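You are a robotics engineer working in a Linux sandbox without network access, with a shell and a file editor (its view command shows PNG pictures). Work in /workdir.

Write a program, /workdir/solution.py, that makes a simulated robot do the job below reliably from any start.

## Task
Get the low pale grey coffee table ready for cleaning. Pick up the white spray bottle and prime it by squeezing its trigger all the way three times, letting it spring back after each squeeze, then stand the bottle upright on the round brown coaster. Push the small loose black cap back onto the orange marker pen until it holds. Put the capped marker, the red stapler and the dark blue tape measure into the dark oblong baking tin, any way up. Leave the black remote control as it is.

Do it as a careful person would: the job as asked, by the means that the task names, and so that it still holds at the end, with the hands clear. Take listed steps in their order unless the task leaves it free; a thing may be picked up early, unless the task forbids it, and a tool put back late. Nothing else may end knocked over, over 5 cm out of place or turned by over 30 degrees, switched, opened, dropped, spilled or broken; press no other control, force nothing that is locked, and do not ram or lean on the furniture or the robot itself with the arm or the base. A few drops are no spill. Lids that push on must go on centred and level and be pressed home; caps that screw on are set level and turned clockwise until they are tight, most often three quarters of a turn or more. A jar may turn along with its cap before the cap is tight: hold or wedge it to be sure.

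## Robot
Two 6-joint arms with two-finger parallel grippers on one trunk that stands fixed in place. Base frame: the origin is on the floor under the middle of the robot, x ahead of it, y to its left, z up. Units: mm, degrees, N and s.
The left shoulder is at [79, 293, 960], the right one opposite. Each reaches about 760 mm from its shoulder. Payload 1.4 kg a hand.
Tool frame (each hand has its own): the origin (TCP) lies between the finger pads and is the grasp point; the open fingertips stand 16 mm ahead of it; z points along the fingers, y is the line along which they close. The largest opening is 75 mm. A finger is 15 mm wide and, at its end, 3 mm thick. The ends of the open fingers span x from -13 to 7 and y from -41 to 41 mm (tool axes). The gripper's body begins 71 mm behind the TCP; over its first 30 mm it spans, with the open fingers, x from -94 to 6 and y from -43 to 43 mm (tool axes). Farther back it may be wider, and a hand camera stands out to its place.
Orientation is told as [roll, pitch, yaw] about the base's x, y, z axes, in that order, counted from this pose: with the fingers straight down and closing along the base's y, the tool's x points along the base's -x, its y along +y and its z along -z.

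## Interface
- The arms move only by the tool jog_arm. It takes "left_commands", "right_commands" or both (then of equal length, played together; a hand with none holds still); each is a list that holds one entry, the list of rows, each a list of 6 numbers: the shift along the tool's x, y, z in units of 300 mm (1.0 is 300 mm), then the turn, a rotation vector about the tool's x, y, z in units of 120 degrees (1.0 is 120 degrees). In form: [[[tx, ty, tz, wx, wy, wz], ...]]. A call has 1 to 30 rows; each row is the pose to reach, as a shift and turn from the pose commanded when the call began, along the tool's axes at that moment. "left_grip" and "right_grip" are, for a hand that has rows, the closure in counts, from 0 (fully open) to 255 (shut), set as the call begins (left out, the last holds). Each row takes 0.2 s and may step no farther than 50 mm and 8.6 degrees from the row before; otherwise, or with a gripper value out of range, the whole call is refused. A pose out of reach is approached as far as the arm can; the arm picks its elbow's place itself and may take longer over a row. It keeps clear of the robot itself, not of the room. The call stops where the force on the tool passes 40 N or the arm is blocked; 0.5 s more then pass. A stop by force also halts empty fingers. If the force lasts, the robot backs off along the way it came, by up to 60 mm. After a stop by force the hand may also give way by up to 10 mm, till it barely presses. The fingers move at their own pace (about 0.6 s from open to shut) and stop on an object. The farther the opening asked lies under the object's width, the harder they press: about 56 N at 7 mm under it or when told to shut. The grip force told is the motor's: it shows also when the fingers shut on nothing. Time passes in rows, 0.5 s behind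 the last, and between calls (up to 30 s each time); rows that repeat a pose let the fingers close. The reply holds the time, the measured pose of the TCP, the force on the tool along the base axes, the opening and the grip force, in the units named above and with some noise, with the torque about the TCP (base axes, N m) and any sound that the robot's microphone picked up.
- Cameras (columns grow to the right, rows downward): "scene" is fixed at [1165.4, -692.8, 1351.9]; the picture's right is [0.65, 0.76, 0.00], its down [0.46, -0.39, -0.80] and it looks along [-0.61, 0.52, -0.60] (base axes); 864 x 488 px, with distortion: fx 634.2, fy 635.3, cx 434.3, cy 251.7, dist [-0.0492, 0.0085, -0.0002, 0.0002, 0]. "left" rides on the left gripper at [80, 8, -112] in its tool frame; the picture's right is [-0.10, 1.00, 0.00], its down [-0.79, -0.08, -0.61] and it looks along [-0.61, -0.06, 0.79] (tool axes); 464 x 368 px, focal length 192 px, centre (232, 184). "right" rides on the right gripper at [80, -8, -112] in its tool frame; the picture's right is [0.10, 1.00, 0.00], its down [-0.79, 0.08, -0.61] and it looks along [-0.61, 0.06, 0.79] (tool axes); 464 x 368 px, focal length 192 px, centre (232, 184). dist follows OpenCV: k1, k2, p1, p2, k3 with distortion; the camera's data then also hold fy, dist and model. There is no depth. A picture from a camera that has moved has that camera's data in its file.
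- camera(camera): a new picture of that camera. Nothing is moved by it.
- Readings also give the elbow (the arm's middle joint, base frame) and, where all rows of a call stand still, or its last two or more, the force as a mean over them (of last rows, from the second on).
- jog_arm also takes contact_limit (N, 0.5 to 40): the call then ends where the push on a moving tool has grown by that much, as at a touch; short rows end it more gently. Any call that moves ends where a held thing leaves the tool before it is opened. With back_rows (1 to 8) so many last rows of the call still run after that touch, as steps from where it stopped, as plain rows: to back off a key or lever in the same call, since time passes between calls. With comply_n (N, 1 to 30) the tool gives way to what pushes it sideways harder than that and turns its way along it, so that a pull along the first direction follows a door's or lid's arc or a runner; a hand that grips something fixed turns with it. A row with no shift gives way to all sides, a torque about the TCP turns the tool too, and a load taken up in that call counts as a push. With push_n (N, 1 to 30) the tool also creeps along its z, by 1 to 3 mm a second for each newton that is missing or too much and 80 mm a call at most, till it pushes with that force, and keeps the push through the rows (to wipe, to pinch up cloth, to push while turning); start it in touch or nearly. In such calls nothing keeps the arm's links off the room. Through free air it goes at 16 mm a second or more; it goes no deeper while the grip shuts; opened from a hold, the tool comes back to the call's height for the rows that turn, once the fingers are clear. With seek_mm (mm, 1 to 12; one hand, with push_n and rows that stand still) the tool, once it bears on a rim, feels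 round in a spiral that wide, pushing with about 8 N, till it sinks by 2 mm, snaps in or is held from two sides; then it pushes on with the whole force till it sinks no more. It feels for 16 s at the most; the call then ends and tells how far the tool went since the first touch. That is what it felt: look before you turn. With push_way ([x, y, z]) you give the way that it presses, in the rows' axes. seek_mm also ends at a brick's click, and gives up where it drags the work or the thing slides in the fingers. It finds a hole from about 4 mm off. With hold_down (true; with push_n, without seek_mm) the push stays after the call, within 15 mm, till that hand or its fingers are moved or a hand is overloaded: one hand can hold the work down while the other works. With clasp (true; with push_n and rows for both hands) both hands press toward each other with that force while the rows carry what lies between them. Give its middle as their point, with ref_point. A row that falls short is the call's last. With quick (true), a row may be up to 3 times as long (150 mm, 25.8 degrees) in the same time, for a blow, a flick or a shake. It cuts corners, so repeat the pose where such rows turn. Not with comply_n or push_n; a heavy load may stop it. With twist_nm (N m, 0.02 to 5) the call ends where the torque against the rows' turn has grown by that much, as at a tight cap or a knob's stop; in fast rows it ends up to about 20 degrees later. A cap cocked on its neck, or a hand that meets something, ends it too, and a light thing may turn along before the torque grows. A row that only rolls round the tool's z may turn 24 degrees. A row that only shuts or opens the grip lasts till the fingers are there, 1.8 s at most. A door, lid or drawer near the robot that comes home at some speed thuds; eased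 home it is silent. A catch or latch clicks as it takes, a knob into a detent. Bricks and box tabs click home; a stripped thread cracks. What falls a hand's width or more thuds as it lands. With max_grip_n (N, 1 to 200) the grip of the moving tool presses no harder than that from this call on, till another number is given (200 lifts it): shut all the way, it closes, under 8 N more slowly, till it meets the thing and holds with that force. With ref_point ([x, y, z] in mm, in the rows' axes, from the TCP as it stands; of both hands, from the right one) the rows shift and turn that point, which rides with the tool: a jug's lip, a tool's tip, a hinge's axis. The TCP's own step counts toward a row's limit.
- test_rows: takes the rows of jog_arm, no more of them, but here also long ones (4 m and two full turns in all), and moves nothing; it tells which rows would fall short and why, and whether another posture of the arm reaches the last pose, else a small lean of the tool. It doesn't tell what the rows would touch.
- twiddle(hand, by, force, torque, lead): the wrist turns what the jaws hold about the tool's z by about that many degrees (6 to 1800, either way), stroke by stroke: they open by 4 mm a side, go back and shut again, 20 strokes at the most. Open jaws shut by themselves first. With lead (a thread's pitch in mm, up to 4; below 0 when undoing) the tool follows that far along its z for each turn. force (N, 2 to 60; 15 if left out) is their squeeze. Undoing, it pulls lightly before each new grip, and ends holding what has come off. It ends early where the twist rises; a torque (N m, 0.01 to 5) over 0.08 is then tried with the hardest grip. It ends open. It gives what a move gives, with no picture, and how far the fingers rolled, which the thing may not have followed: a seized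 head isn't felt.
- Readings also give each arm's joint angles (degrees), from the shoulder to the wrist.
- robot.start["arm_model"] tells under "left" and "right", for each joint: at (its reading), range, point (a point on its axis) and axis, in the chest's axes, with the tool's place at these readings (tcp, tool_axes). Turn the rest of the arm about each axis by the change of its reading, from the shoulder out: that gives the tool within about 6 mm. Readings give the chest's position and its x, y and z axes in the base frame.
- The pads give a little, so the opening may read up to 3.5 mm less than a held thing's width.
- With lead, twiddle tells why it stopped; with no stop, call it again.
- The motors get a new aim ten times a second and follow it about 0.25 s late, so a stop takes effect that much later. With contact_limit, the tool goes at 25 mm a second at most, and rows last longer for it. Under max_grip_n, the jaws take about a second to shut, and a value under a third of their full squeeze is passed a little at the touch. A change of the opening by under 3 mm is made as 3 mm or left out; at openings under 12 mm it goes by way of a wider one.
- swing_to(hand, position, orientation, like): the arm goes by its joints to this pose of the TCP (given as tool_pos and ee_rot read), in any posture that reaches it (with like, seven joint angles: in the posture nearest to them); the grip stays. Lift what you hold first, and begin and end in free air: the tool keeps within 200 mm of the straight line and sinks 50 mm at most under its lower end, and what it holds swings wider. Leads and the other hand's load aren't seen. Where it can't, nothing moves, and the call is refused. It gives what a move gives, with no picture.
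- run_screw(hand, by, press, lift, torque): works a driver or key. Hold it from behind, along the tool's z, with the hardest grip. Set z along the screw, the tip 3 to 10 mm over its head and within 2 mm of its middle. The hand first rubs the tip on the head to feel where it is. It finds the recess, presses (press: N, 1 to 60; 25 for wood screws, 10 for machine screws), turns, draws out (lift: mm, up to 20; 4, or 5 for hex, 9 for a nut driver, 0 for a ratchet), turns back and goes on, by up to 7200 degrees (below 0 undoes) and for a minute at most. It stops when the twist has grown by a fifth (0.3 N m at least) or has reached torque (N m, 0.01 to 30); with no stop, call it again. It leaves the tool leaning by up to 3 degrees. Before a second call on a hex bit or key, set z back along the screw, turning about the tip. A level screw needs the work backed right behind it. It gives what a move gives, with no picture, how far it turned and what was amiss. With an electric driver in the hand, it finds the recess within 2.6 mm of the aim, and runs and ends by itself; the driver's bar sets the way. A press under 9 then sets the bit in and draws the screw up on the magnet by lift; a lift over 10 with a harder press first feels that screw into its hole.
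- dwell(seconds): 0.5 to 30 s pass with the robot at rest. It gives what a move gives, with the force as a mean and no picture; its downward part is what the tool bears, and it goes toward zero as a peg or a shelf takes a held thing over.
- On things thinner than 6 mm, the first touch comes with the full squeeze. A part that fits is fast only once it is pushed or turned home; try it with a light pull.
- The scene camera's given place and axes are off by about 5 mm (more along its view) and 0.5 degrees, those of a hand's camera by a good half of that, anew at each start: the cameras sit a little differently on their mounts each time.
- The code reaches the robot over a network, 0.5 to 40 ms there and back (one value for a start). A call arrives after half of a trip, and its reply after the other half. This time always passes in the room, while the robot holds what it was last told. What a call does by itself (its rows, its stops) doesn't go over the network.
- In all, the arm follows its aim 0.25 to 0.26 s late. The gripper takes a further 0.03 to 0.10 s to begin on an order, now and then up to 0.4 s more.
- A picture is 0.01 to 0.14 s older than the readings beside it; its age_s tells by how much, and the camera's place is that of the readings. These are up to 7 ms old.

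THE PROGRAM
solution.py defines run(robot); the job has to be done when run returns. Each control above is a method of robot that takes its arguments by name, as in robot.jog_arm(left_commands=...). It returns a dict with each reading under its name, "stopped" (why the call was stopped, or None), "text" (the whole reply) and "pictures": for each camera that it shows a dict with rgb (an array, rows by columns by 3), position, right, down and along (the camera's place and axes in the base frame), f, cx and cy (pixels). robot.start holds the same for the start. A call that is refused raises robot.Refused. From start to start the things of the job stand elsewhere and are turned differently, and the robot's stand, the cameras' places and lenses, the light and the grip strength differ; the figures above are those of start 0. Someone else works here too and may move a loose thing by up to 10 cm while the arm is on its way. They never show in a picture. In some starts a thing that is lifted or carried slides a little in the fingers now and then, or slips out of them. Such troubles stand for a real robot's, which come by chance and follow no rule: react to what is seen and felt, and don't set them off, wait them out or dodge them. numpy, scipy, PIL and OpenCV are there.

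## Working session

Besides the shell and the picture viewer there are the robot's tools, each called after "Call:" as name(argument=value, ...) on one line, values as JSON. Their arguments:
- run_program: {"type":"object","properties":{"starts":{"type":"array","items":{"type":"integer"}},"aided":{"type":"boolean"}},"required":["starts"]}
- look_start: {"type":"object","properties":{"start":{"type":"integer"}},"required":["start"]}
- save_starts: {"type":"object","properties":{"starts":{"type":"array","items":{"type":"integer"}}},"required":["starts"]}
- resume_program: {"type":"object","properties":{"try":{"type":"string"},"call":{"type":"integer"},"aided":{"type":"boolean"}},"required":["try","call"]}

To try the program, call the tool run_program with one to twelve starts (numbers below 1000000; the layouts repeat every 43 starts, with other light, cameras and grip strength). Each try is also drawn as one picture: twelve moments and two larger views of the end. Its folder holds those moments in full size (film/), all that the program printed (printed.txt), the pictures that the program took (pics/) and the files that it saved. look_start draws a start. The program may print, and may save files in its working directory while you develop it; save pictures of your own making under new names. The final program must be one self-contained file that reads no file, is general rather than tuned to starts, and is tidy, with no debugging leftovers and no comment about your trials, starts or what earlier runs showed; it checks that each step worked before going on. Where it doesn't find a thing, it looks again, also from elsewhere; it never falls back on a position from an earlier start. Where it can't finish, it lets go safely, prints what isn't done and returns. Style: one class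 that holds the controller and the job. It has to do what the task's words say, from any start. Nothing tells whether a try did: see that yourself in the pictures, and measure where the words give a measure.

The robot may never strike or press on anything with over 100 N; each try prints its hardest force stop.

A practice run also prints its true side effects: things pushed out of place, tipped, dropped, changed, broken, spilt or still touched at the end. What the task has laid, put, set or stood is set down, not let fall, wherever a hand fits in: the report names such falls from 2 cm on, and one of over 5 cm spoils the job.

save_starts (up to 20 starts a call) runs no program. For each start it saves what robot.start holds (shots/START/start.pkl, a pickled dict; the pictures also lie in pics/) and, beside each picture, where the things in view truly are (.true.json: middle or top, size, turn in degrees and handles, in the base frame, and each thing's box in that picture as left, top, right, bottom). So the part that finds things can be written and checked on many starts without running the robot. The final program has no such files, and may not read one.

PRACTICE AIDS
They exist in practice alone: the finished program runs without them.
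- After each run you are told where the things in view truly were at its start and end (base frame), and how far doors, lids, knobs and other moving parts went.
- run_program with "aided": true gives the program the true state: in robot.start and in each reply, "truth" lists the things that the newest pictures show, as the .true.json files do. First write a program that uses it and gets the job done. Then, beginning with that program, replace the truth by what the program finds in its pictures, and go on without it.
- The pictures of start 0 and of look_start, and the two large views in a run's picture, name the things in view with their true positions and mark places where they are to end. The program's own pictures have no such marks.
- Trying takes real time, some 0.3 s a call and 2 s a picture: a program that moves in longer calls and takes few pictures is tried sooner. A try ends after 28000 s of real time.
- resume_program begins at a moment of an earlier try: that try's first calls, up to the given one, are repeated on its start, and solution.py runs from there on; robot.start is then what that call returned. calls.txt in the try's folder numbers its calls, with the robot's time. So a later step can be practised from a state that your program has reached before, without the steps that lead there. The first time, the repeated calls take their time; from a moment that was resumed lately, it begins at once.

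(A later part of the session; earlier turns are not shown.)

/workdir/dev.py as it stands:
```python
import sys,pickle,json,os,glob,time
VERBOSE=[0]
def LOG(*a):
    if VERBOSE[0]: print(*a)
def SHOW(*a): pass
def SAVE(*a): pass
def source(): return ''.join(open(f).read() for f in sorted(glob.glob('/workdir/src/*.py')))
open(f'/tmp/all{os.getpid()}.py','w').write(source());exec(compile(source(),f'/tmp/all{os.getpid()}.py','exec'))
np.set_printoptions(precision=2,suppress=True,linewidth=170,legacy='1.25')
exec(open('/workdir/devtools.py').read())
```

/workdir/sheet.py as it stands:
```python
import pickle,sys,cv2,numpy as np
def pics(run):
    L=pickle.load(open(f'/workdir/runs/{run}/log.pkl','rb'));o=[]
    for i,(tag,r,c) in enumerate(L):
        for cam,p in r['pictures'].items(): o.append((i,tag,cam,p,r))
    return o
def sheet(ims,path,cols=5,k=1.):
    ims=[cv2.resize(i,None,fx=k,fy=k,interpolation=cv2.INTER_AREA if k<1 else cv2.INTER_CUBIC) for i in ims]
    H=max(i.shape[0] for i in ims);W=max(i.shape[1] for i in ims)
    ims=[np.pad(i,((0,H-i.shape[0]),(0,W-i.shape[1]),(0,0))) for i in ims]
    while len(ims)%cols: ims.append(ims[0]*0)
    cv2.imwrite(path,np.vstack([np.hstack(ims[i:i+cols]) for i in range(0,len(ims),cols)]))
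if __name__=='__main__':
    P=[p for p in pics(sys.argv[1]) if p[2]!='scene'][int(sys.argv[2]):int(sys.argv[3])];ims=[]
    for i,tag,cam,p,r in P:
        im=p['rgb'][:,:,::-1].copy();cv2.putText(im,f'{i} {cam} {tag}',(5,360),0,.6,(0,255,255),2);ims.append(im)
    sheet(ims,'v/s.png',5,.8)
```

```bash
cd /workdir; ls; ls runs/051_start865; ls runs/051_start865/film; wc -l src/*
```

```text
__pycache__
anchor.py
batch.py
build.py
calib0.py
colstat.py
cov1.py
crop.py
d1.txt
d2.txt
dev.py
devtools.py
drive.txt
drv.py
drv2.py
dry2.txt
e1.py
e10.py
e2.py
e3.py
e4.py
e5.py
e6.py
e7.py
e8.py
e9.py
ed.py
edg.py
ends.py
ends2.py
errfit.py
errmodel.py
fing.py
fing2.py
fric.py
fric2.py
grip0.py
grip1.py
hooks.py
kin0.py
lg.sh
lib0.py
look1.py
mont.py
off.py
ord.txt
ovs.py
perpic.py
pics
rect.py
runs
sfm.py
shapefit.py
shapes0.py
sheet.py
shots
sol_028.py
solution.py
src
src_026
src_027
src_028
src_030
src_036
src_039
src_041
src_047
src_050
start0
stiff0.py
t_a.py
t_carry.py
t_cov.py
t_d1.py
t_d2.py
t_d54.py
t_dbg.py
t_dbg2.py
t_dig.py
t_fall.py
t_far.py
t_flat.py
t_gain.py
t_gap.py
t_job.py
t_job2.py
t_lost.py
t_lu.py
t_lu2.py
t_lu3.py
t_m2.py
t_m3.py
t_m4.py
t_mate.py
t_nib.py
t_ord.py
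t_piv.py
t_prep.py
t_rake.py
t_s3.py
t_scene.py
t_sq.py
t_tin.py
t_tip.py
t_tr.py
t_x.py
tab.py
tab2.py
v
x1.py
x10.py
x11.py
x2.py
x3.py
x4.py
x5.py
x6.py
x7.py
x8.py
x9.py
zoom.py
calls.txt
cappen.state
drive.txt
faced.state
film
film.png
leavebottle.state
log.txt
ov
pics
primebottle.state
printed.txt
putmarker.state
putstapler.state
puttape.state
shots.pkl
solution.py
standbottle.state
votes.pkl
00_0s.png
01_17s.png
02_81s.png
03_101s.png
04_127s.png
05_176s.png
06_210s.png
07_254s.png
08_262s.png
09_296s.png
10_376s.png
11_390s.png
   119 src/a_geometry.py
    97 src/b_arm.py
   181 src/c_shapes.py
   123 src/cc_grips.py
   311 src/d_vision.py
   301 src/e_belief.py
   450 src/f_motion.py
   330 src/g_handling.py
   144 src/h_bottle.py
   343 src/i_cap.py
    67 src/j_tin.py
    83 src/k_job.py
  2549 total
```

```bash
cd /workdir; cat src/f_motion.py
```

```text
    # Moving the arms.

    def readings_for(self, hand, poses):
        """The joint readings at which a tool is truly at one or many poses."""
        return joints_for(hand, inverse(self.trunk()) @ poses) - self.bias(hand)

    def solve(self, hand, pose, excess=0):
        """The joint readings for a pose; None if it is out of reach."""
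        joints = self.readings_for(hand, pose)
        in_range = (LOWEST - excess <= joints) & (joints <= HIGHEST + excess)
        return joints if in_range.all() else None

    def solids(self, name, pose=None):
        pose = self.pose(name) if pose is None else pose
        return placed(pose, TIN_WALLS if name == "tin" else SHAPES[name])

    def obstacles(self, *without):
        """The trunk, and the arms and things but for those named and what they hold."""
        parts = list(TRUNK)
        for hand in SIDE.keys() - without:
            parts += arm_shape(self.links(hand), self.opening(hand))
        for name, thing in self.things.items():
            if name not in without and thing.holder not in without:
                parts += self.solids(name)
        for name, pose in self.packed.items():
            parts += self.solids(name, self.pose("tin") @ pose)
        return parts

    def load(self, hand):
        """The parts that a hand carries, in its own axes."""
        return [part for name, thing in self.things.items() if thing.holder == hand
                for part in self.solids(name, thing.pose)]

    def room(self, hand, joints, opening, obstacles, load=(), credit=8):
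        """How far an arm and its load stay from the obstacles and the table.

        Fingers and load may go down to the table; they count as higher by a credit.
        """
        links = self.links(hand, joints)
        arm, load = arm_shape(links, opening)[1:], placed(links[6], load)
        heights = np.array([part.points[:, 2].min() - TABLE for part in arm + load])
        heights[len(arm) - 6:] += credit
        return min(gap(arm + load, obstacles), heights.min())

    def leeway(self, aims):
        """How far apart the robot's controller takes the arms to be at commanded joints."""
        shapes = {hand: arm_shape(link_poses(hand, aims[hand] if hand in aims else self.aim(hand)),
                                  self.opening(hand)) for hand in SIDE}
        return min(gap(*shapes.values()), *(gap(shapes[hand][1:], TRUNK) for hand in aims))

    def mishap(self, hand, what, joints=None):
        """Returns the error for a mishap, and has later plans avoid the arm's posture."""
        self.arms[hand].mishaps.append(self.joints(hand) if joints is None else joints)
        return RuntimeError(what)

    def aim(self, hand):
        return joints_for(hand, self.arms[hand].command)

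    def send(self, commands, **options):
        """Plays lists of commanded poses, one for each moving hand; returns any stop."""
        rows = {}
        for hand, poses in commands.items():
            back = inverse(self.arms[hand].command)
            twists = np.array([to_twist(back @ pose) for pose in poses])
            rows[hand + "_commands"] = [np.c_[twists[:, 3:] / 300, twists[:, :3] / 120].tolist()]
        if max(np.abs(row).max() for row in rows.values()) > 0.03:
            verdict = self.robot.test_rows(**rows)["text"]
            if "would fall short" in verdict:
                LOG(verdict[:600])  #DEV
                raise self.mishap(hand, "the arm can't follow its path",
                                  joints_for(hand, poses[-1]))
        self.note(self.robot.jog_arm(**rows, **options))
        stopped = self.reply["stopped"] or ("out of reach" in self.reply["text"] and "out of reach")
        for hand, arm in self.arms.items():
            if stopped:  # A stop voids the commanded poses of both arms.
                arm.command, arm.adrift = tool_reading(self.reply, hand), True
            elif hand in commands:
                arm.command = commands[hand][-1]
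        if stopped: LOG('STOP', stopped, [l for l in self.reply['text'].split('\n') if 'reach' in l])  #DEV
        self.check_holds()
        return stopped

    def drive(self, hand, path, pace, **options):
        """Takes an arm along a path of joint readings, pace mm a row; returns any stop.

        The command leads the path by the joints' friction, by the load and by
        the sag that was left after the last move.
        """
        arm, aims, middle = self.arms[hand], [], 0 * Z
        if arm.held:
            middle = carry(self.things[arm.held].pose, 80 * Z * (arm.held == "bottle"))
        for before, joints in zip(path, path[1:]):
            arm.way = np.where(abs(joints - before) > 0.08, np.sign(joints - before), arm.way)
            links = self.links(hand, joints)
            weight = WEIGHTS.get(arm.held, 0) * Z
            bearing = yielding(links, carry(links[6], middle), weight)
            aims.append(joints + arm.sag + bearing + friction(links) * arm.way)
        poses = paced([arm.command] + [tool_at(hand, aim) for aim in aims], pace)
        poses.append(poses[-1])
        turned = sum(angle for _, angle in map(apart, poses, poses[1:]))
        for chunk in np.array_split(poses, int(max(len(poses) / 30.5, turned / 130)) + 1):
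            stopped = self.send({hand: chunk}, **options)
            if stopped:
                arm.way = np.zeros(6)
                return stopped
        print(json.dumps([hand,arm.held,*[x.tolist() for x in (path[0],path[-1],aims[-1],self.joints(hand),arm.way,yielding(links, carry(links[6], middle), Z))],self.reply['t']]),file=open('drive.txt','a'))  #DEV
        arm.sag = np.clip(arm.sag + 0.65 * (path[-1] - self.joints(hand)), -MOST_SAG, MOST_SAG)
        arm.adrift = arm.adrift or travel(path[-1], self.joints(hand)) > 70
        return None

    def line(self, hand, goal, pace=20, **options):
        """Takes a tool straight to a pose; returns any stop."""
        path = [self.solve(hand, pose, 3) for pose in between(self.tool(hand), goal, 10)]
        if any(joints is None for joints in path):
            raise self.mishap(hand, "a pose is out of reach")
        return self.drive(hand, [self.joints(hand)] + path, pace, **options)

    def glide(self, hand, goal, pace=20, within=np.inf):
        """Takes a tool straight through free air, and corrects it till it is near enough."""
        allowed = within + WEIGHTS.get(self.arms[hand].held, 0)
        for _ in range(4):
            stopped = self.line(hand, goal, pace)
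            distance, angle = apart(self.tool(hand), goal)
            LOG('glide', hand, round(distance,1), round(angle,1))  #DEV
            if stopped or distance > allowed + 12 or (distance < within and angle < within / 2):
                break
        if stopped or distance > allowed + 6:
            raise self.mishap(hand, "the arm met something")

    def relax(self, hand):
        """Commands an arm to where it is, so that it neither bears nor presses."""
        arm = self.arms[hand]
        arm.sag = arm.way = np.zeros(6)
        self.send({hand: paced([arm.command, tool_at(hand, self.joints(hand))], 15)[-30:]})

    def route(self, hand, goal, margin, level):
        """A path of joint readings that keeps a margin from everything, or None.

        Near its ends the path may be as close to things as the ends are. A level
        path keeps the load upright, and close over the table where it can.
        """
        start, obstacles, load = self.joints(hand), self.obstacles(hand), self.load(hand)

        def room(joints):
            return min(self.room(hand, joints, self.opening(hand), obstacles, load),
                       self.leeway({hand: joints}) + 15)

        ends = [(joints, room(joints)) for joints in (start, goal)]

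        def spare(joints):
            return -1 if joints is None else room(joints) - min(
                margin, *(free - 4 + margin / 160 * travel(end, joints) for end, free in ends))

        def leg(i, j):
            if level:
                return [self.solve(hand, pose, 2) for pose in between(tools[i], tools[j], 12)]
            return np.linspace(stops[i], stops[j], int(travel(stops[i], stops[j]) / 12) + 2)[1:]

        def is_free(postures):
            checked, free = postures[0], 0
            for joints in postures:
                if joints is None or travel(checked, joints) > free:
                    checked, free = joints, spare(joints)
                    if free < 0:
                        return False
            return True

        stops = [start, goal]
        stops += [stop for stop in self.waypoints(hand, goal, level) if spare(stop) > 0]
        tools = self.links(hand, np.array(stops))[6]
        heights = np.zeros(len(stops))
        if level:
            heights = (tools @ self.things["bottle"].pose)[:, 2, 3] - TABLE
        queue, paths = [(0, 0, 0)], {}
        while queue and 1 not in paths:
            cost, before, i = heapq.heappop(queue)
            if i in paths or (i and not is_free(leg(before, i))):
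                continue
            paths[i] = [*paths[before], *leg(before, i)] if i else [start]
            for j, stop in enumerate(stops):
                height = (heights[i] + heights[j]) / 2
                length = travel(stops[i], stop) * max(1, height / CARRY_HEIGHTS[0])
                detour = length + travel(stop, goal) - travel(stops[i], goal)
                heapq.heappush(queue, (cost + detour + 25 * (j != 1), i, j))
        return paths.get(1)

    def waypoints(self, hand, goal, level):
        """Joint readings that a path to a goal might go by; None for those out of reach."""
        start = self.joints(hand)
        poses = [pose for tool in self.links(hand, np.array([start, goal]))[6]
                 for way in (40, 90, 160) for pose in (shift(z=way) @ tool, tool @ shift(z=-way))]
        for centre in [start, goal, (start + goal) / 2, parked(hand)] * 9:
            joints = np.clip(centre + self.random.normal([0, -15, 5, 0, 0, 0], 18), LOWEST, HIGHEST)
            poses.append(self.links(hand, joints)[6])
        if level:
            grip = self.hold(hand).pose
            poses = [shift(*bottle[:2, 3], TABLE + height) @ turn(Z, heading(bottle[:2, 0])) @ grip
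                     for bottle in poses @ inverse(grip) for height in CARRY_HEIGHTS]
        return [self.solve(hand, pose) for pose in poses]

    def move(self, hand, goal):
        """Takes an arm through free air to a pose, or to given joint readings."""
        arm = self.arms[hand]
        goal = self.solve(hand, goal, 2) if goal.ndim == 2 else goal
        if goal is None:
            raise RuntimeError("a pose is out of reach")
        if arm.adrift and self.room(hand, self.joints(hand), self.opening(hand),
                                    self.obstacles(hand), self.load(hand)) > 20:
            self.anchor(hand)
        ways = [(22, True), (14, True)] if arm.held == "bottle" else []
        ways += [(28, False), (20, False), (10, False)]
        path = next(filter(None, (self.route(hand, goal, *way) for way in ways)), None)
        if not path:
            raise self.mishap(hand, "no free path", goal)
        if self.drive(hand, path, 28 if arm.held else 42):
            raise RuntimeError("the arm met something")

    def anchor(self, hand):
        """Makes the robot's commanded pose, vague after a stop, the one on record."""
        arm, reading = self.arms[hand], tool_reading(self.reply, hand)
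        if apart(arm.command, reading)[0] > 35 + 15 * WEIGHTS.get(arm.held, 0):
            arm.command, arm.sag = reading, np.zeros(6)
        rotation = Rotation.from_matrix((arm.command @ FINGERS_DOWN)[:3, :3])
        angles = rotation.as_euler("xyz", degrees=True)
        try:
            self.note(self.robot.swing_to(
                hand=hand, position=arm.command[:3, 3].tolist(), orientation=angles.tolist(),
                like=list(self.reply[hand + "_joint angles"])))
            arm.adrift = False
        except self.robot.Refused as refusal:
            LOG('anchor refused', refusal)  #DEV
            arm.adrift = True

    def park(self, hand):
        if travel(self.joints(hand), parked(hand)) > 60:
            self.move(hand, parked(hand))

    def outlying(self, places):
        """How far places (x, y) are outside the field where things may be laid."""
        return np.maximum((places @ self.field[:, :2].T + self.field[:, 2]).max(axis=1), 0)

    def make_way(self, hand, goal, margin=60):
        """Takes an arm, with any load over the table, out of the other's way to a goal."""
        if not self.arms[hand].held or goal is None:
            return self.park(hand)
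        other, tool, load = OTHER[hand], self.tool(hand), self.load(hand)
        obstacles = self.obstacles(hand)
        swept = [part for joints in np.linspace(self.joints(other), goal, 4)
                 for part in arm_shape(self.links(other, joints), 75)]
        places = box(range(280, 560, 40), range(-480, 481, 40), TABLE + np.array([110, 190, 290]))
        poses = np.array([shift(*place - tool[:3, 3]) @ spun(tool, spin)
                          for place in places for spin in (-60, -30, 0, 30, 60)])
        postures = self.readings_for(hand, poses)
        costs = strain(hand, postures) + self.outlying(poses[:, :2, 3]) / 30

        def judge(joints):
            links = self.links(hand, joints)
            free = (gap(arm_shape(links, 14) + placed(links[6], load), swept, margin) >= margin
                    and self.room(hand, joints, 14, obstacles, load) > 35)
            return 0 if free else np.inf

        options = [(cost + travel(self.joints(hand), joints) / 300, joints)
                   for cost, joints in zip(costs, postures) if cost < np.inf]
        cost, joints = cheapest(options, judge, 1000, 1)[:2]
        return self.move(hand, joints if cost < np.inf else parked(hand))

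    def set_grip(self, hand, opening, force=200):
        counts = int(np.clip(round(255 * (1 - opening / 75)), 0, 255))
        self.send({hand: [self.arms[hand].command] * 2}, max_grip_n=force,
                  **{hand + "_grip": counts})

    def wait(self, seconds):
        self.note(self.robot.dwell(seconds=seconds))
        self.check_holds()

    def check_holds(self):
        """Raises if a thing has left the fingers; it is then sought under the hand."""
        for hand, arm in self.arms.items():
            if arm.held and self.opening(hand) < arm.width - 5:
                name = arm.held
                self.let_go(hand, 60)
                self.lose(name)
                raise RuntimeError(f"the {name} slipped from the fingers")

    def let_go(self, hand, doubt):
        """Notes that what a hand held now rests on the table."""
        arm = self.arms[hand]
        pose = settled(arm.held, self.pose(arm.held))
        if arm.held == "bottle" and np.linalg.norm((pose - self.pose("coaster"))[:2, 3]) < 30:
            pose = shift(z=6) @ pose
        self.register(arm.held, pose, on_table(arm.held, pose, doubt, doubt))
        arm.held, arm.sag = None, np.zeros(6)

    # Looking.

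    def picture(self, camera):
        return make_view(camera, self.robot.camera(camera=camera)["pictures"][camera])

    def look(self, camera):
        """Takes a picture and returns the names of the things seen in it."""
        view = self.picture(camera)
        seen = self.study(view)
        SHOW(self, view)  #DEV
        return seen

    def survey(self):
        """Looks over the table with all cameras, to find the things and the robot's errors."""
        for hand in SIDE:
            self.anchor(hand)
            self.set_grip(hand, 75)
            self.glide(hand, shift(z=max(10, 830 - self.tool(hand)[2, 3])) @ self.tool(hand), 40)
            self.park(hand)
        shots = [(self.reply, self.picture("scene"))]
        for hand, side in SIDE.items():
            for x, y, yaw, tilt, roll in SURVEY:
                self.move(hand, aimed((x, y * side, 820), yaw * side, tilt, roll * side))
                shots.append((self.reply, self.picture(hand)))
            self.park(hand)
        SAVE('shots', shots)  #DEV
        self.interpret(shots)
        self.chart_table(shots)

    def interpret(self, shots):
        """Digests the survey's pictures in several orders and keeps the best supported
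        outcome, since a false match early on spoils the matches after it."""
        (scene, *views), outcomes = shots, []
        crossed = views[len(SURVEY):] + views[:len(SURVEY)]
        for order in (shots, [scene, *crossed], [scene, *views[::-1]], [scene, *crossed[::-1]],
                      [*views[::-1], scene]):
            self.forget()
            self.digest(order)
            score = sum(min(thing.sightings, 6) + 2 for thing in self.things.values())
            LOG('outcome', score, len(self.things))  #DEV
            outcomes.append((score - len(outcomes), self.error, self.spread, self.things))
            if score >= 57:
                break
        score, self.error, self.spread, self.things = max(outcomes, key=lambda outcome: outcome[0])
        if score < 25:
            self.forget()
            raise RuntimeError("too few things show on the table")

    def chart_table(self, shots):
        """Notes the field where things may be laid: among the things, and on bare
        table between the arms, well away from its edges."""
        now, votes = self.reply, 0
        grid = np.stack(np.meshgrid(np.arange(100, 700, 10), np.arange(-400, 400, 10),
                                    [TABLE]), axis=-1)[:, :, 0]
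        for self.reply, view in shots:
            seen = carry(inverse(self.eye(view.camera)), grid)
            pixels = np.clip(project(view, seen), -10, 2000)
            clear = self.clear_view(view, "tin")
            usable = look_up(view, clear[None], 0, pixels) & (seen[..., 2] > 40)
            votes = votes + usable * (sample(view.pale, pixels) - 0.6)
        self.reply = now
        bare = grid[minimum_filter(votes, 17, mode="constant") > 0]
        SAVE('votes', votes)  #DEV
        places = [self.pose(name)[:2, 3] for name in self.things]
        self.field = ConvexHull([*bare[:, :2], *places]).equations

    def digest(self, shots):
        """Goes over the survey's pictures three times, each time from better guesses."""
        now = self.reply
        for wanted in (PLAIN_THINGS, PLAIN_THINGS, ()):
            if not wanted:
                for name in PLAIN_THINGS + FAINT_THINGS:
                    self.elect(name, shots)
            self.spread += 0.1 * self.prior
            for name, thing in self.things.items():
                self.register(name, thing.pose, on_table(name, thing.pose, 6, 3))
            for reply, view in shots:
                self.note(reply)
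                if view.camera in SIDE:
                    self.match_fingers(view)
                self.study(view, 0)
                for name in wanted:
                    if name not in self.things:
                        self.seek(view, name, np.inf)
                if not wanted: SHOW(self, view)  #DEV
            LOG('sightings', {n: t.sightings for n, t in self.things.items()})  #DEV
            if wanted:
                self.things = {name: thing for name, thing in self.things.items()
                               if thing.sightings > 1}
        self.note(now)

    def elect(self, name, shots):
        """Of the poses that single pictures suggest for a thing, takes the best supported."""
        poses, sights = [self.things.pop(name).pose] if name in self.things else [], []
        for self.reply, view in shots:
            sights.append(self.sight(view, name))
            score, pose = search(*sights[-1], name, RESTS[name][:1], 0, np.inf)
            if score > 0.62 and all(np.max(apart(pose, known)) > 8 for known in poses):
                poses.append(pose)
        slop = np.diag([0.5, 0.5, 0.5, 2, 2, 2])
        votes = [support(name, pose, on_table(name, pose, 3.5, 2) + slop, sights) for pose in poses]
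        LOG('elect', name, [(round(v,2), *p[:2,3].round(), round(heading(p[:2,0]+p[:2,2]))) for v,p in zip(votes,poses)])  #DEV
        if max(votes, default=0) > 0.2:
            pose = poses[np.argmax(votes)]
            self.register(name, pose, on_table(name, pose, 6, 3))

    def viewpoints(self, hand, name):
        """Tool poses to look for a thing from: first on its last place, then on all the table."""
        poses = [aimed((x, y * SIDE[hand], 820), yaw * SIDE[hand], tilt, roll * SIDE[hand])
                 for x, y, yaw, tilt, roll in SURVEY]
        if name in self.things:
            place = self.pose(name)[:3, 3]
            yaw = heading(place - arm_base(hand))
            near = [aimed(place, yaw + swing, tilt) @ shift(x=-50, z=-back)
                    for swing in (0, 35, -35) for back, tilt in ((170, 10), (200, 35), (330, 25))]
            near = [pose for pose in near if np.isfinite(self.reach(hand, pose)[0]) and self.room(
                hand, self.readings_for(hand, pose), 75, self.obstacles(hand)) > 45 and (
                name != "bottle" or pose[2, 3] > TABLE + 300)]
            poses = near[::2][:3] + poses
        return poses

    def find(self, name):
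        """Looks for a thing that isn't where it was, from more and more places."""
        def shows(camera):
            view = self.picture(camera)
            found = name in self.study(view) or self.seek(view, name, np.inf)
            SHOW(self, view, 'find ' + name)  #DEV
            return found

        if name in self.things:
            self.things[name].sought = True
            self.wait(1.5)
        self.withdraw()
        if shows("scene"):
            return
        place = self.pose(name)[:3, 3] if name in self.things else np.zeros(3)
        for hand in sorted(SIDE, key=lambda hand: np.linalg.norm(place - arm_base(hand))):
            if not self.arms[hand].held:
                self.set_grip(hand, 75)
                for pose in self.viewpoints(hand, name):
                    self.make_way(OTHER[hand], self.solve(hand, pose))
                    self.move(hand, pose)
                    if shows(hand):
                        return
                self.park(hand)
                if shows("scene"):
                    return
        if name in self.things:
            self.things[name].handled = True  # It may have been knocked over.
        raise RuntimeError(f"the {name} can't be found")

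    def locate(self, *names):
        """Finds those of the named things whose place isn't known."""
        for name in names:
            if name not in self.things or self.things[name].lost:
                self.find(name)
```

```bash
cd /workdir; cat src/i_cap.py
```

```text
    # The pen: one hand holds its butt, the other the cap, and they meet in the air.

    def raker(self):
        """A function that finds the best stroke for the pen to draw the cap nearer
        with: the cost, the pen's first pose, and the way that it goes."""
        cap, obstacles = self.pose("cap"), self.obstacles("pen", "cap", *SIDE)
        taker, strokes = self.taker("cap", self.rest("cap"), any_grip, "pen"), []

        def ending(there):
            """A place where the cap can be taken is best; one that is nearer will do."""
            gain, room = farness(cap) - farness(there), gap(self.solids("cap", there), obstacles)
            if gain < 8 or room < 15:
                return np.inf
            cost = min(taker(there, 10)[0], 12 if room > 35 else np.inf)
            return cost + 3 * ramp(gain, 55, 8) + self.outlying(there[None, :2, 3])[0] / 60

        for yaw, side in itertools.product(range(0, 360, 10), (1, -1)):
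            frame = shift(*cap[:2, 3], TABLE) @ turn(Z, yaw)
            way = side * frame[:3, 1]
            cost, run = min((ending(shift(*run * way) @ cap), run) for run in range(30, 121, 22))
            if cost < np.inf:
                start = shift(*-(RAKE_GAP + THICKNESS) * way) @ frame
                strokes += [(cost, start @ pose, (RAKE_GAP + run) * way) for pose in RAKES]
        if not strokes:
            raise RuntimeError("no way to get hold of the cap")
        costs, starts, ways = map(np.array, zip(*strokes))

        def best(hand, grip, most):
            def judge(start, way):
                load = self.solids("pen", inverse(grip.pose))
                return sum(self.crowding(hand, shift(*share * way) @ start @ grip.pose,
                                         grip.width, obstacles, load, 45) for share in (0, 0.5, 1))

            totals = costs + self.reach(hand, starts @ grip.pose)
            options = itertools.compress(zip(totals, starts, ways), totals < np.inf)
            return cheapest(options, judge, 3 * most, most // 5 + 1)

        return best

    def rake_cap(self):
        """Draws a cap that is beyond the fingers' reach nearer, by one stroke with the pen."""
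        raker, planned = self.raker(), self.pose("cap")
        if not any(raker(hand, grip, 5)[0] < np.inf
                   for hand in SIDE for grip in grips("pen", 0) if grip.cost < 1):
            raise RuntimeError("no way to get hold of the cap")
        hand = self.fetch("pen", lambda *way: raker(*way)[0])
        cost, start, way = raker(hand, self.hold(hand), 60)
        LOG('rake', hand, round(cost,2), cost < np.inf and (to_twist(start), way, self.readings_for(hand, start @ self.hold(hand).pose)))  #DEV
        if cost == np.inf:
            self.put_aside(hand)
            raise RuntimeError("the pen sits badly in the fingers")

        def tool(offset):
            offset = offset + (self.pose("cap") - planned)[:3, 3]
            return shift(*offset) @ start @ self.hold(hand).pose

        self.make_way(OTHER[hand], self.solve(hand, tool(0 * Z)))
        self.move(hand, tool(45 * Z))
        self.check_load(hand)
        self.loosen("cap")
        self.confirm(hand, "cap")
        self.glide(hand, tool(15 * Z), 8, 3)
        self.line(hand, tool(0 * Z), 5)
        self.things["cap"].handled = True
        self.line(hand, tool(way), 6)
        pose = shift(*way - RAKE_GAP * unit(way)) @ self.pose("cap")
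        self.register("cap", pose, on_table("cap", pose, 12, 6))
        self.glide(hand, shift(*45 * Z - 12 * unit(way)) @ self.tool(hand), 8)
        if "cap" not in self.look(hand):
            self.look("scene")
        self.put_aside(hand)
        self.locate("cap")

    def fetch_pen_and_cap(self):
        """Gets the two into different hands; returns the pen's hand and the cap's."""
        def by(name, wanted):
            def purpose(hand, grip, _):
                """The cap must not hide the nib from its hand's camera. The pen's
                nib had best point to the camera's side, and stand well out."""
                sideways, _, forward, place = grip.pose[2]
                if hand != wanted:
                    return np.inf
                if name == "cap":
                    hiding = abs(0.58 * sideways - 0.81 * forward)
                    deep = np.linalg.norm(grip.pose[:2, 3]) < 5.5
                    return 0.6 * ramp(hiding, 0.5, 0.85) if deep and hiding < 0.88 else np.inf
                if sideways > 0:
                    out = 45 * forward - place
                    stands_out = out > 8 and place < -5 and forward > -0.55
                    return 1.5 * ramp(out, 35, 8) if stands_out else np.inf
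                return 1.5 if place < -32 and forward > -0.1 else np.inf

            return purpose

        def cost(name, hand):
            holder = self.things[name].holder
            if holder:
                return min(by(name, hand)(holder, self.hold(holder), 0), 25)
            return min(self.best_take(name, by(name, hand))[0], 15 if name == "cap" else 10)

        self.locate("pen", "cap")
        if not any(arm.held for arm in self.arms.values()):
            self.ready("cap", any_grip)
        hand = min(SIDE, key=lambda hand: (
            cost("pen", hand) + cost("cap", OTHER[hand]) + 3 * self.arms[hand].pen_tries))
        self.arms[hand].pen_tries += 1
        purposes = {"pen": by("pen", hand), "cap": by("cap", OTHER[hand])}
        for name, purpose in purposes.items():
            if not self.serves(name, purpose):
                self.ready(name, purpose)
        for name, purpose in purposes.items():
            self.fetch(name, purpose)
        if not self.serves("pen", purposes["pen"]):
            raise RuntimeError("the pen sits badly in the fingers")
        return hand, OTHER[hand]

    def blindness(self, postures, obstacles):
        """How badly (0 to 1) the scene camera would show the cap's mouth at given joint
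        readings: it should look across the view of the cap's hand, with nothing in line."""
        hand, eye = self.things["cap"].holder, self.eye("scene")[:3, 3]
        tool = self.links(hand, postures[hand])[6]
        mouth = tool @ self.things["cap"].pose @ shift(z=-15.5)
        ray = solid(None, *(eye + way * (mouth[:3, 3] - eye) + np.r_[np.eye(3), [-np.ones(3)]] / 9
                            for way in (0.5, 1.4)))
        arms = [part for hand, joints in postures.items()
                for part in arm_shape(self.links(hand, joints), 14)]
        sideways = unit(np.cross(mouth[:3, 2], mouth[:3, 3] - eye))
        across = np.linalg.norm(np.cross(sideways, tool[:3, 1]))
        return max(ramp(gap([ray], arms + obstacles, 6), 6, 0), ramp(across, 0.7, 0.2))

    def plan_mating(self, hand, other):
        """The joint readings of both arms with the cap home, where they can press it hard."""
        frames = np.tile(np.eye(4), (9000, 1, 1))
        frames[:, :3, :3] = Rotation.random(len(frames), self.random).as_matrix()
        frames[:, :3, 3] = self.random.uniform([270, -200, 580], [540, 200, 820], (len(frames), 3))
        spins, obstacles = turn(Z, range(0, 360, 15)), self.obstacles(*SIDE)

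        def postures(hand, middle, sign):
            """For each frame of the cap's mouth: a cost; joints there, drawn back, their give."""
            where, tools = np.repeat(frames, len(spins), axis=0), spins @ self.hold(hand).pose
            joints, drawn = (
                self.readings_for(hand, (frames[:, None] @ shift(z=z) @ tools).reshape(-1, 4, 4))
                for z in (middle, middle + 60 * (sign < 0)))
            give = yielding(link_poses(hand, joints), where[:, :3, 3], sign * where[:, :3, 2])
            costs = (sum(strain(hand, near) for near in (joints, drawn, joints + MOST_PUSH * give))
                     + self.distrust(hand, joints)
                     + 0.3 * RAD * (give**2 * STIFFNESS).sum(axis=1) + (joints[:, 4] / 70) ** 4)
            costs = np.where(np.isfinite(costs), costs, np.inf).reshape(len(frames), -1)
            picks = costs.argmin(axis=1) + len(spins) * np.arange(len(frames))
            return costs.min(axis=1), np.stack([joints, drawn, give], axis=1)[picks]

        def judge(*sides):
            sides = dict(zip((hand, other), sides))
            if any(self.room(hand, joints, 14, obstacles, self.load(hand)) < 30
                   for hand, side in sides.items() for joints in side[:2]):
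                return np.inf
            halfway = {hand: (side[0] + side[1]) / 2 for hand, side in sides.items()}
            cost = 1.5 * self.blindness(halfway, obstacles)
            for force in range(0, MOST_PUSH + 1, 2):
                aims = {hand: side[0] + force * side[2] for hand, side in sides.items()}
                if self.leeway(aims) < 8:
                    return np.inf if force < 18 else cost + (MOST_PUSH + 2 - force) / 3
            return cost

        pen_costs, pen_sides = postures(hand, -MOUTH, 1)
        cap_costs, cap_sides = postures(other, 15.5, -1)
        costs = pen_costs + cap_costs + self.outlying(frames[:, :2, 3]) / 40 + frames[:, 2, 3] / 300
        cost, pen_side, cap_side = cheapest(zip(costs, pen_sides, cap_sides), judge, 1500, 80)
        LOG('mating plan', round(cost,2), pen_side is not None and (self.blindness({hand: pen_side[0], other: (cap_side[0]+cap_side[1])/2}, obstacles), pen_side[0], cap_side[0]))  #DEV
        if cost == np.inf:
            LOG('NOPATH', self.hold(hand).pose[2].round(2), self.hold(other).pose[2].round(2), np.isfinite(costs).sum())  #DEV
            self.empty_hands()
            raise RuntimeError("no place to cap the pen")
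        return pen_side[0], cap_side[0]

    def home(self):
        """Where the cap's mouth is to go, as the cap's hand last saw the pen."""
        return self.pose("pen") @ self.tip @ shift(z=MOUTH)

    def seating(self):
        """How far the cap's mouth is to the side of its home on the pen, and short of it."""
        x, y, z = carry(inverse(self.home()) @ self.pose("cap"), -15.5 * Z)
        return np.hypot(x, y), z

    def in_line(self, short, tool):
        """The pose nearest to a given one at which the cap's tool holds it in line with the pen."""
        home, held = self.home(), self.things["cap"].pose
        spin = heading((inverse(home) @ tool @ held)[:2, 0])
        return home @ shift(z=15.5 + short) @ turn(Z, spin) @ inverse(held)

    def draw_cap_back(self, short):
        """Takes the cap along the pen's axis till its mouth is so far short of home."""
        hand, way = self.things["cap"].holder, (short - self.seating()[1]) * self.pose("pen")[:3, 2]
        self.line(hand, shift(*way) @ self.tool(hand), 5)

    def sight_tip(self, camera):
        """Looks along the cap at the pen's tip, trusting little else on where that is sideways."""
        view = self.picture(camera)
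        seen = "pen" in self.study(view)
        _, eye, clear = self.sight(view, "pen")
        fit = fit_shape(view, PEN_TIP, inverse(eye) @ self.pose("pen"),
                        np.diag([3, 3, 0, 4, 4, 1.5]) ** 2, clear, "pen")
        LOG('tip', fit and (round(fit.quality,2), round(fit.shown,2), round(fit.surprise,1), fit.twist.round(1)))  #DEV
        self.tip = from_twist(fit.twist) if is_sound(fit) else np.eye(4)
        SHOW(self, view)  #DEV
        return seen or is_sound(fit)

    def face_off(self, hand, other):
        """Brings pen and cap to where they are to meet, still well apart."""
        pen_joints, cap_joints = self.plan_mating(hand, other)
        self.tip = np.eye(4)
        self.make_way(other, pen_joints, 130)
        self.move(hand, pen_joints)
        self.check_load(hand)
        self.move(other, self.in_line(60, self.links(other, cap_joints)[6]))
        self.check_load(other)

    def line_up(self, hand, other):
        """Brings the cap's mouth just in front of the nib."""
        misses = 0
        for short in (36, 26, 25, 24, 24, 24, 24):
            self.loosen("pen")
            self.loosen("cap")
            for camera in ("scene", hand):
                self.look(camera)
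            seen = self.sight_tip(other)
            aside, away = self.seating()
            LOG('line up', seen, round(aside,1), round(away,1))  #DEV
            misses += not seen
            if misses > 2:
                raise self.mishap(other, "the pen doesn't show in front of the cap")
            if seen and aside < 1.6 and away < 28:
                break
            self.line(other, self.in_line(short if seen else 40, self.tool(other)), 5)

    def presser(self, hand, other):
        """A function that presses cap and pen together with some forces in turn, and
        leans the cap by some angles meanwhile (both in the pen's axes).

        It commands the joints as far beyond home as they give under each force.
        """
        home, tool = self.home(), self.in_line(0, self.tool(other))
        rim, rest, sag = home @ shift(z=9), self.aim(hand), self.arms[other].sag
        gives = {arm: np.array([yielding(self.links(arm), home[:3, 3], sign * way)
                                for way in home[:3, :3].T])
                 for arm, sign in ((hand, 1), (other, -1))}

        def bear(forces, leans=(0 * Z,)):
            tools = np.array([rim @ from_twist(np.r_[lean, 0 * Z]) @ inverse(rim) @ tool
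                              for lean in leans])
            leaning = self.readings_for(other, tools)
            leaning[np.isnan(leaning).any(axis=1)] = self.joints(other)
            rests = {hand: rest, other: leaning + sag}
            return self.send({arm: tool_at(arm, rests[arm] + forces @ gives[arm]) for arm in rests})

        return bear

    def feel_in(self, bear):
        """Leans the cap and draws its rim across the pen's nose, one way after
        another, till it slips over; returns whether it did."""
        stopped, rows = bear(np.outer(np.linspace(0, 1.5, 4), Z)), range(1, 21)
        side = np.interp(rows, [0, 4, 6, 12, 16, 19], [0, -2, -2, 2, 2, 0])
        lean = np.interp(rows, [0, 5, 12, 17], [0, 6, 6, 0])
        push = np.interp(rows, [0, 2, 12, 17], [1, 0, 0.3, 2.5])
        for stroke in range(7):
            if stroke:
                way = turn(Z, 137 * stroke)[:3, 0]
                stopped = bear(np.outer(side, way) + np.outer(push, Z),
                               np.outer(lean, np.cross(Z, way)))
            aside, away = self.seating()
            LOG('seat', stroke, np.round(self.seating(),1))  #DEV
            if stopped or aside > 9 or away > 21:
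                break
            if away <= ENTERED + stroke / 2:
                return aside < 7
        return False

    def press_home(self, hand, other):
        """Slides the cap over the nib and presses ever harder, rocking it so that it doesn't jam.

        Returns whether it snapped on and then stands a light pull.
        """
        sag = self.arms[other].sag
        for short in (19, 13, 6):
            self.line(other, self.in_line(short, self.tool(other)), 3)
            self.arms[other].sag = sag
            LOG('slide', np.round(self.seating(),1))  #DEV
        bear, push, self.heard = self.presser(hand, other), FIRST_PUSH, ""
        entered = self.feel_in(bear)
        while entered and push < MOST_PUSH and "snap" not in self.heard:
            aside, away = self.seating()
            if aside > 9 + push / 10 or away < -7 - push / 2:
                break  # The cap has slipped past the pen's nose.
            rocking = ramp(push, 3, 9) * np.interp(range(10), [-1, 1, 7, 9], [0, 3.5, 3.5, 0])
            leans = rocking[:, None] * turn(Z, 45 * np.arange(10) + 40 * push)[:, :3, 0]
            try:
                if bear(np.outer(push + np.minimum(range(1, 11), 3), Z), leans):
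                    return "snap" in self.heard
            except RuntimeError as trouble:
                self.troubles.append(str(trouble))
                break
            push += 3
            LOG('push', push, np.round(self.seating(),1))  #DEV
        bear(np.outer(np.linspace(push, 0, push // 2 + 2), Z))
        if "snap" not in self.heard:
            return False
        slack = self.seating()[1]
        bear(np.outer([-1, -2, -3, -3], Z))
        LOG('pull', round(slack,1), np.round(self.seating(),1))  #DEV
        holds = self.seating()[1] < slack + 8
        bear(np.outer([-2, -1, 0], Z))
        return holds

    def cap_pen(self):
        if "marker" in self.things:
            return
        hand, other = self.fetch_pen_and_cap()
        self.face_off(hand, other)
        CHECK(self, 'faced')  #DEV
        for miss in (0, 4, -4, 0):
            self.line_up(hand, other)
            # Pictures tell least along the view of the cap's hand, so a retry aims off that way.
            unsure = np.cross(Z, (inverse(self.home()) @ self.tool(other))[:3, 1])
            self.tip = self.tip @ shift(*miss * unsure)
            if self.press_home(hand, other):
                break
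            self.draw_cap_back(36)
        else:
            mishap = self.mishap(other, "the cap doesn't hold")
            if self.arms[other].rest:
                # Pictures don't show which end of a fallen cap is open.
                self.things["cap"].pose = self.things["cap"].pose @ turn(X, 180)
            elif self.troubles.count(str(mishap)) % 2:
                self.empty_hands()
            raise mishap
        self.register("marker", self.things["pen"].pose, np.zeros((6, 6)), hand)
        del self.things["pen"], self.things["cap"]
        self.arms[hand].held, self.arms[other].held = "marker", None
        self.set_grip(other, 36)
        self.glide(other, self.tool(other) @ shift(z=-50), 10)
        self.loosen("marker")
        self.look(other)
```

```bash
cd /workdir; cat runs/051_start865/printed.txt | head -50; grep -n "" runs/051_start865/calls.txt | sed -n '1,400p' | awk '{print substr($0,1,170)}' | awk -F'[ :]' '1' | sed -n '150,300p'; cat off.py
```

```text
The job is done.
150:150 202.0 s jog_arm
151:151 203.1 s jog_arm
152:152 203.1 s camera
153:153 203.2 s test_rows
154:154 204.7 s jog_arm
155:155 204.7 s test_rows
156:156 206.4 s jog_arm
157:157 207.6 s jog_arm
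158:158 207.6 s test_rows
159:159 209.5 s jog_arm
160:160 209.5 s camera
161:161 209.6 s camera
162:162 209.7 s camera
163:163 210.9 s test_rows
164:164 214.6 s jog_arm
165:165 214.6 s test_rows
166:166 218.3 s jog_arm
167:167 219.4 s jog_arm
168:168 222.4 s test_rows
169:169 226.5 s jog_arm
170:170 226.5 s camera
171:171 226.6 s test_rows
172:172 228.3 s jog_arm
173:173 228.3 s camera
174:174 228.4 s test_rows
175:175 230.0 s jog_arm
176:176 231.3 s jog_arm
177:177 231.3 s test_rows
178:178 233.2 s jog_arm
179:179 234.3 s jog_arm
180:180 234.3 s test_rows
181:181 236.0 s jog_arm
182:182 236.0 s camera
183:183 238.5 s test_rows
184:184 242.7 s jog_arm
185:185 242.8 s test_rows
186:186 247.3 s jog_arm
187:187 247.3 s camera
188:188 247.4 s camera
189:189 247.8 s test_rows
190:190 253.3 s jog_arm
191:191 253.3 s camera
192:192 253.4 s camera
193:193 253.6 s camera
194:194 253.8 s camera
195:195 253.9 s camera
196:196 254.1 s test_rows
197:197 256.2 s jog_arm
198:198 256.2 s camera
199:199 256.3 s camera
200:200 256.5 s camera
201:201 256.6 s test_rows
202:202 258.1 s jog_arm
203:203 258.1 s camera
204:204 258.3 s camera
205:205 258.4 s camera
206:206 259.9 s jog_arm
207:207 259.9 s camera
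208:208 260.0 s camera
209:209 260.2 s camera
210:210 261.8 s jog_arm
211:211 261.8 s camera
212:212 261.9 s camera
213:213 262.1 s camera
214:214 263.7 s jog_arm
215:215 263.7 s camera
216:216 263.9 s camera
217:217 264.0 s camera
218:218 265.6 s jog_arm
219:219 265.6 s camera
220:220 265.7 s camera
221:221 265.9 s camera
222:222 267.5 s jog_arm
223:223 269.0 s jog_arm
224:224 270.3 s jog_arm
225:225 271.8 s jog_arm
226:226 273.1 s jog_arm
227:227 273.1 s test_rows
228:228 277.6 s jog_arm
229:229 277.6 s test_rows
230:230 280.2 s jog_arm
231:231 280.2 s test_rows
232:232 282.7 s jog_arm
233:233 282.7 s test_rows
234:234 285.2 s jog_arm
235:235 285.2 s test_rows
236:236 287.7 s jog_arm
237:237 287.7 s test_rows
238:238 290.0 s jog_arm
239:239 290.0 s test_rows
240:240 291.3 s jog_arm
241:241 291.3 s test_rows
242:242 292.4 s jog_arm
243:243 293.6 s jog_arm
244:244 293.6 s test_rows
245:245 295.7 s jog_arm
246:246 295.7 s camera
247:247 301.3 s test_rows
248:248 304.4 s jog_arm
249:249 304.6 s test_rows
250:250 308.3 s jog_arm
251:251 308.3 s camera
252:252 308.4 s camera
253:253 308.5 s test_rows
254:254 310.6 s jog_arm
255:255 310.6 s test_rows
256:256 313.1 s jog_arm
257:257 313.1 s test_rows
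258:258 314.1 s jog_arm
259:259 315.2 s jog_arm
260:260 315.2 s test_rows
261:261 317.5 s jog_arm
262:262 317.5 s camera
263:263 319.6 s test_rows
264:264 323.7 s jog_arm
265:265 324.8 s jog_arm
266:266 324.9 s test_rows
267:267 329.2 s jog_arm
268:268 329.2 s camera
269:269 329.3 s test_rows
270:270 331.0 s jog_arm
271:271 331.0 s test_rows
272:272 332.1 s jog_arm
273:273 332.1 s camera
274:274 332.2 s test_rows
275:275 333.9 s jog_arm
276:276 333.9 s test_rows
277:277 335.6 s jog_arm
278:278 336.7 s jog_arm
279:279 336.8 s test_rows
280:280 338.7 s jog_arm
281:281 338.7 s camera
282:282 339.2 s test_rows
283:283 343.3 s jog_arm
284:284 343.3 s camera
285:285 343.4 s camera
286:286 344.2 s test_rows
287:287 346.3 s jog_arm
288:288 346.3 s test_rows
289:289 348.8 s jog_arm
290:290 349.7 s jog_arm
291:291 350.9 s jog_arm
292:292 350.9 s test_rows
293:293 353.2 s jog_arm
294:294 353.2 s camera
295:295 354.5 s test_rows
296:296 357.4 s jog_arm
297:297 357.4 s test_rows
298:298 360.1 s jog_arm
299:299 361.2 s jog_arm
300:300 361.3 s test_rows
from dev import *
class Fake:
    Refused=KeyError
    def __init__(s,n): s.start=pickle.load(open(f'/workdir/shots/{n}/start.pkl','rb'))
def setjoints(j,hand,q):
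    s=-SIDE[hand];j.reply=dict(j.reply);j.reply[hand+'_joint angles']=[s*q[0],q[1],0,q[2],q[3],s*q[4]+90,s*q[5]]
def world(n):
    j=Job(Fake(n));T=true_poses(n)
    for k,p in T.items(): j.register(k,settled(k,p),on_table(k,p,1,1))
    for h in SIDE: setjoints(j,h,parked(h))
    j.field=ConvexHull([p[:2,3] for p in T.values()]).equations
    return j
def load(run,n):
    st,cam,raw=pickle.load(open(glob.glob(f'/workdir/runs/{run}*')[0]+'/ov/%03d.pkl'%n,'rb'));raw['rgb']=cv2.imdecode(raw['rgb'],1)
    j=Job.__new__(Job);j.__dict__.update(st);v=make_view(cam,raw);v.raw=raw;return j,v
def shots(run):
    d=glob.glob(f'/workdir/runs/{run}*')[0];S=[]
    for r,c,raw in pickle.load(open(d+'/shots.pkl','rb')):
        v=make_view(c['camera'],raw);v.raw=raw;S.append((r,v))
    n=int(d.split('start')[-1]);return n,Job(Fake(n)),S
from sheet import sheet
def rest_at(j,h,aim):
    a=j.arms[h];q=aim
    for _ in range(3):
        L=j.links(h,q);b=yielding(L,carry(L[6],carry(j.things[a.held].pose,80*Z*(a.held=='bottle'))),WEIGHTS.get(a.held,0)*Z) if a.held and a.way.any() else 0
        q=aim-friction(L)*a.way-b
    return q
class Halt(BaseException): pass
class Dry:
    """follows commands exactly; stops at a picture"""
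    Refused=KeyError;n=0
    def __init__(s,j): s.j=j
    def test_rows(s,**k): return {'text':''}
    def camera(s,**k): raise Halt
    def dwell(s,**k): return s.j.reply
    def swing_to(s,**k): return s.j.reply
    def jog_arm(s,**k):
        j=s.j;old=j.reply
        for h in SIDE:
            if h+'_commands' in k:
                r=np.array(k[h+'_commands'][0][-1]);P=j.arms[h].command@from_twist(np.r_[r[3:]*120,r[:3]*300]);setjoints(j,h,rest_at(j,h,joints_for(h,P)))
            if h+'_grip' in k: j.reply=dict(j.reply);j.reply[h+'_width']=max(75*(1-k[h+'_grip']/255),j.arms[h].width if j.arms[h].held else 0)
        new=dict(j.reply,stopped=None,text='');j.reply=old;return new
def dry(run,n):
    if isinstance(n,str): j=Job.__new__(Job);j.__dict__.update(pickle.load(open(glob.glob(f'/workdir/runs/{run}*')[0]+f'/{n}.state','rb')))
    else: j,v=load(run,n);j.study(v)
    j.robot=Dry(j);return j
def explain(j,hand,q):
    L=j.links(hand,q);arm=arm_shape(L,j.opening(hand))[1:]+placed(L[6],j.load(hand))
    o={'trunk':TRUNK,'arm':arm_shape(j.links(OTHER[hand]),j.opening(OTHER[hand]))}|{n:j.solids(n) for n,t in j.things.items() if t.holder!=hand}
    return {k:round(gap(arm,p)) for k,p in o.items() if gap(arm,p)<60},'low',round(lowest(arm)-TABLE),'leeway',round(j.leeway({hand:q}))
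def spy():
    old=Job.route
    def route(s,hand,goal,m,level):
        r=old(s,hand,goal,m,level)
        if not r and m<15 and level: LOG('NOLEVEL')
        if not r and m<15 and not level: LOG("NOPATH",hand,s.joints(hand).round(),explain(s,hand,s.joints(hand)),goal.round(),explain(s,hand,goal))
        return r
    Job.route=route
```

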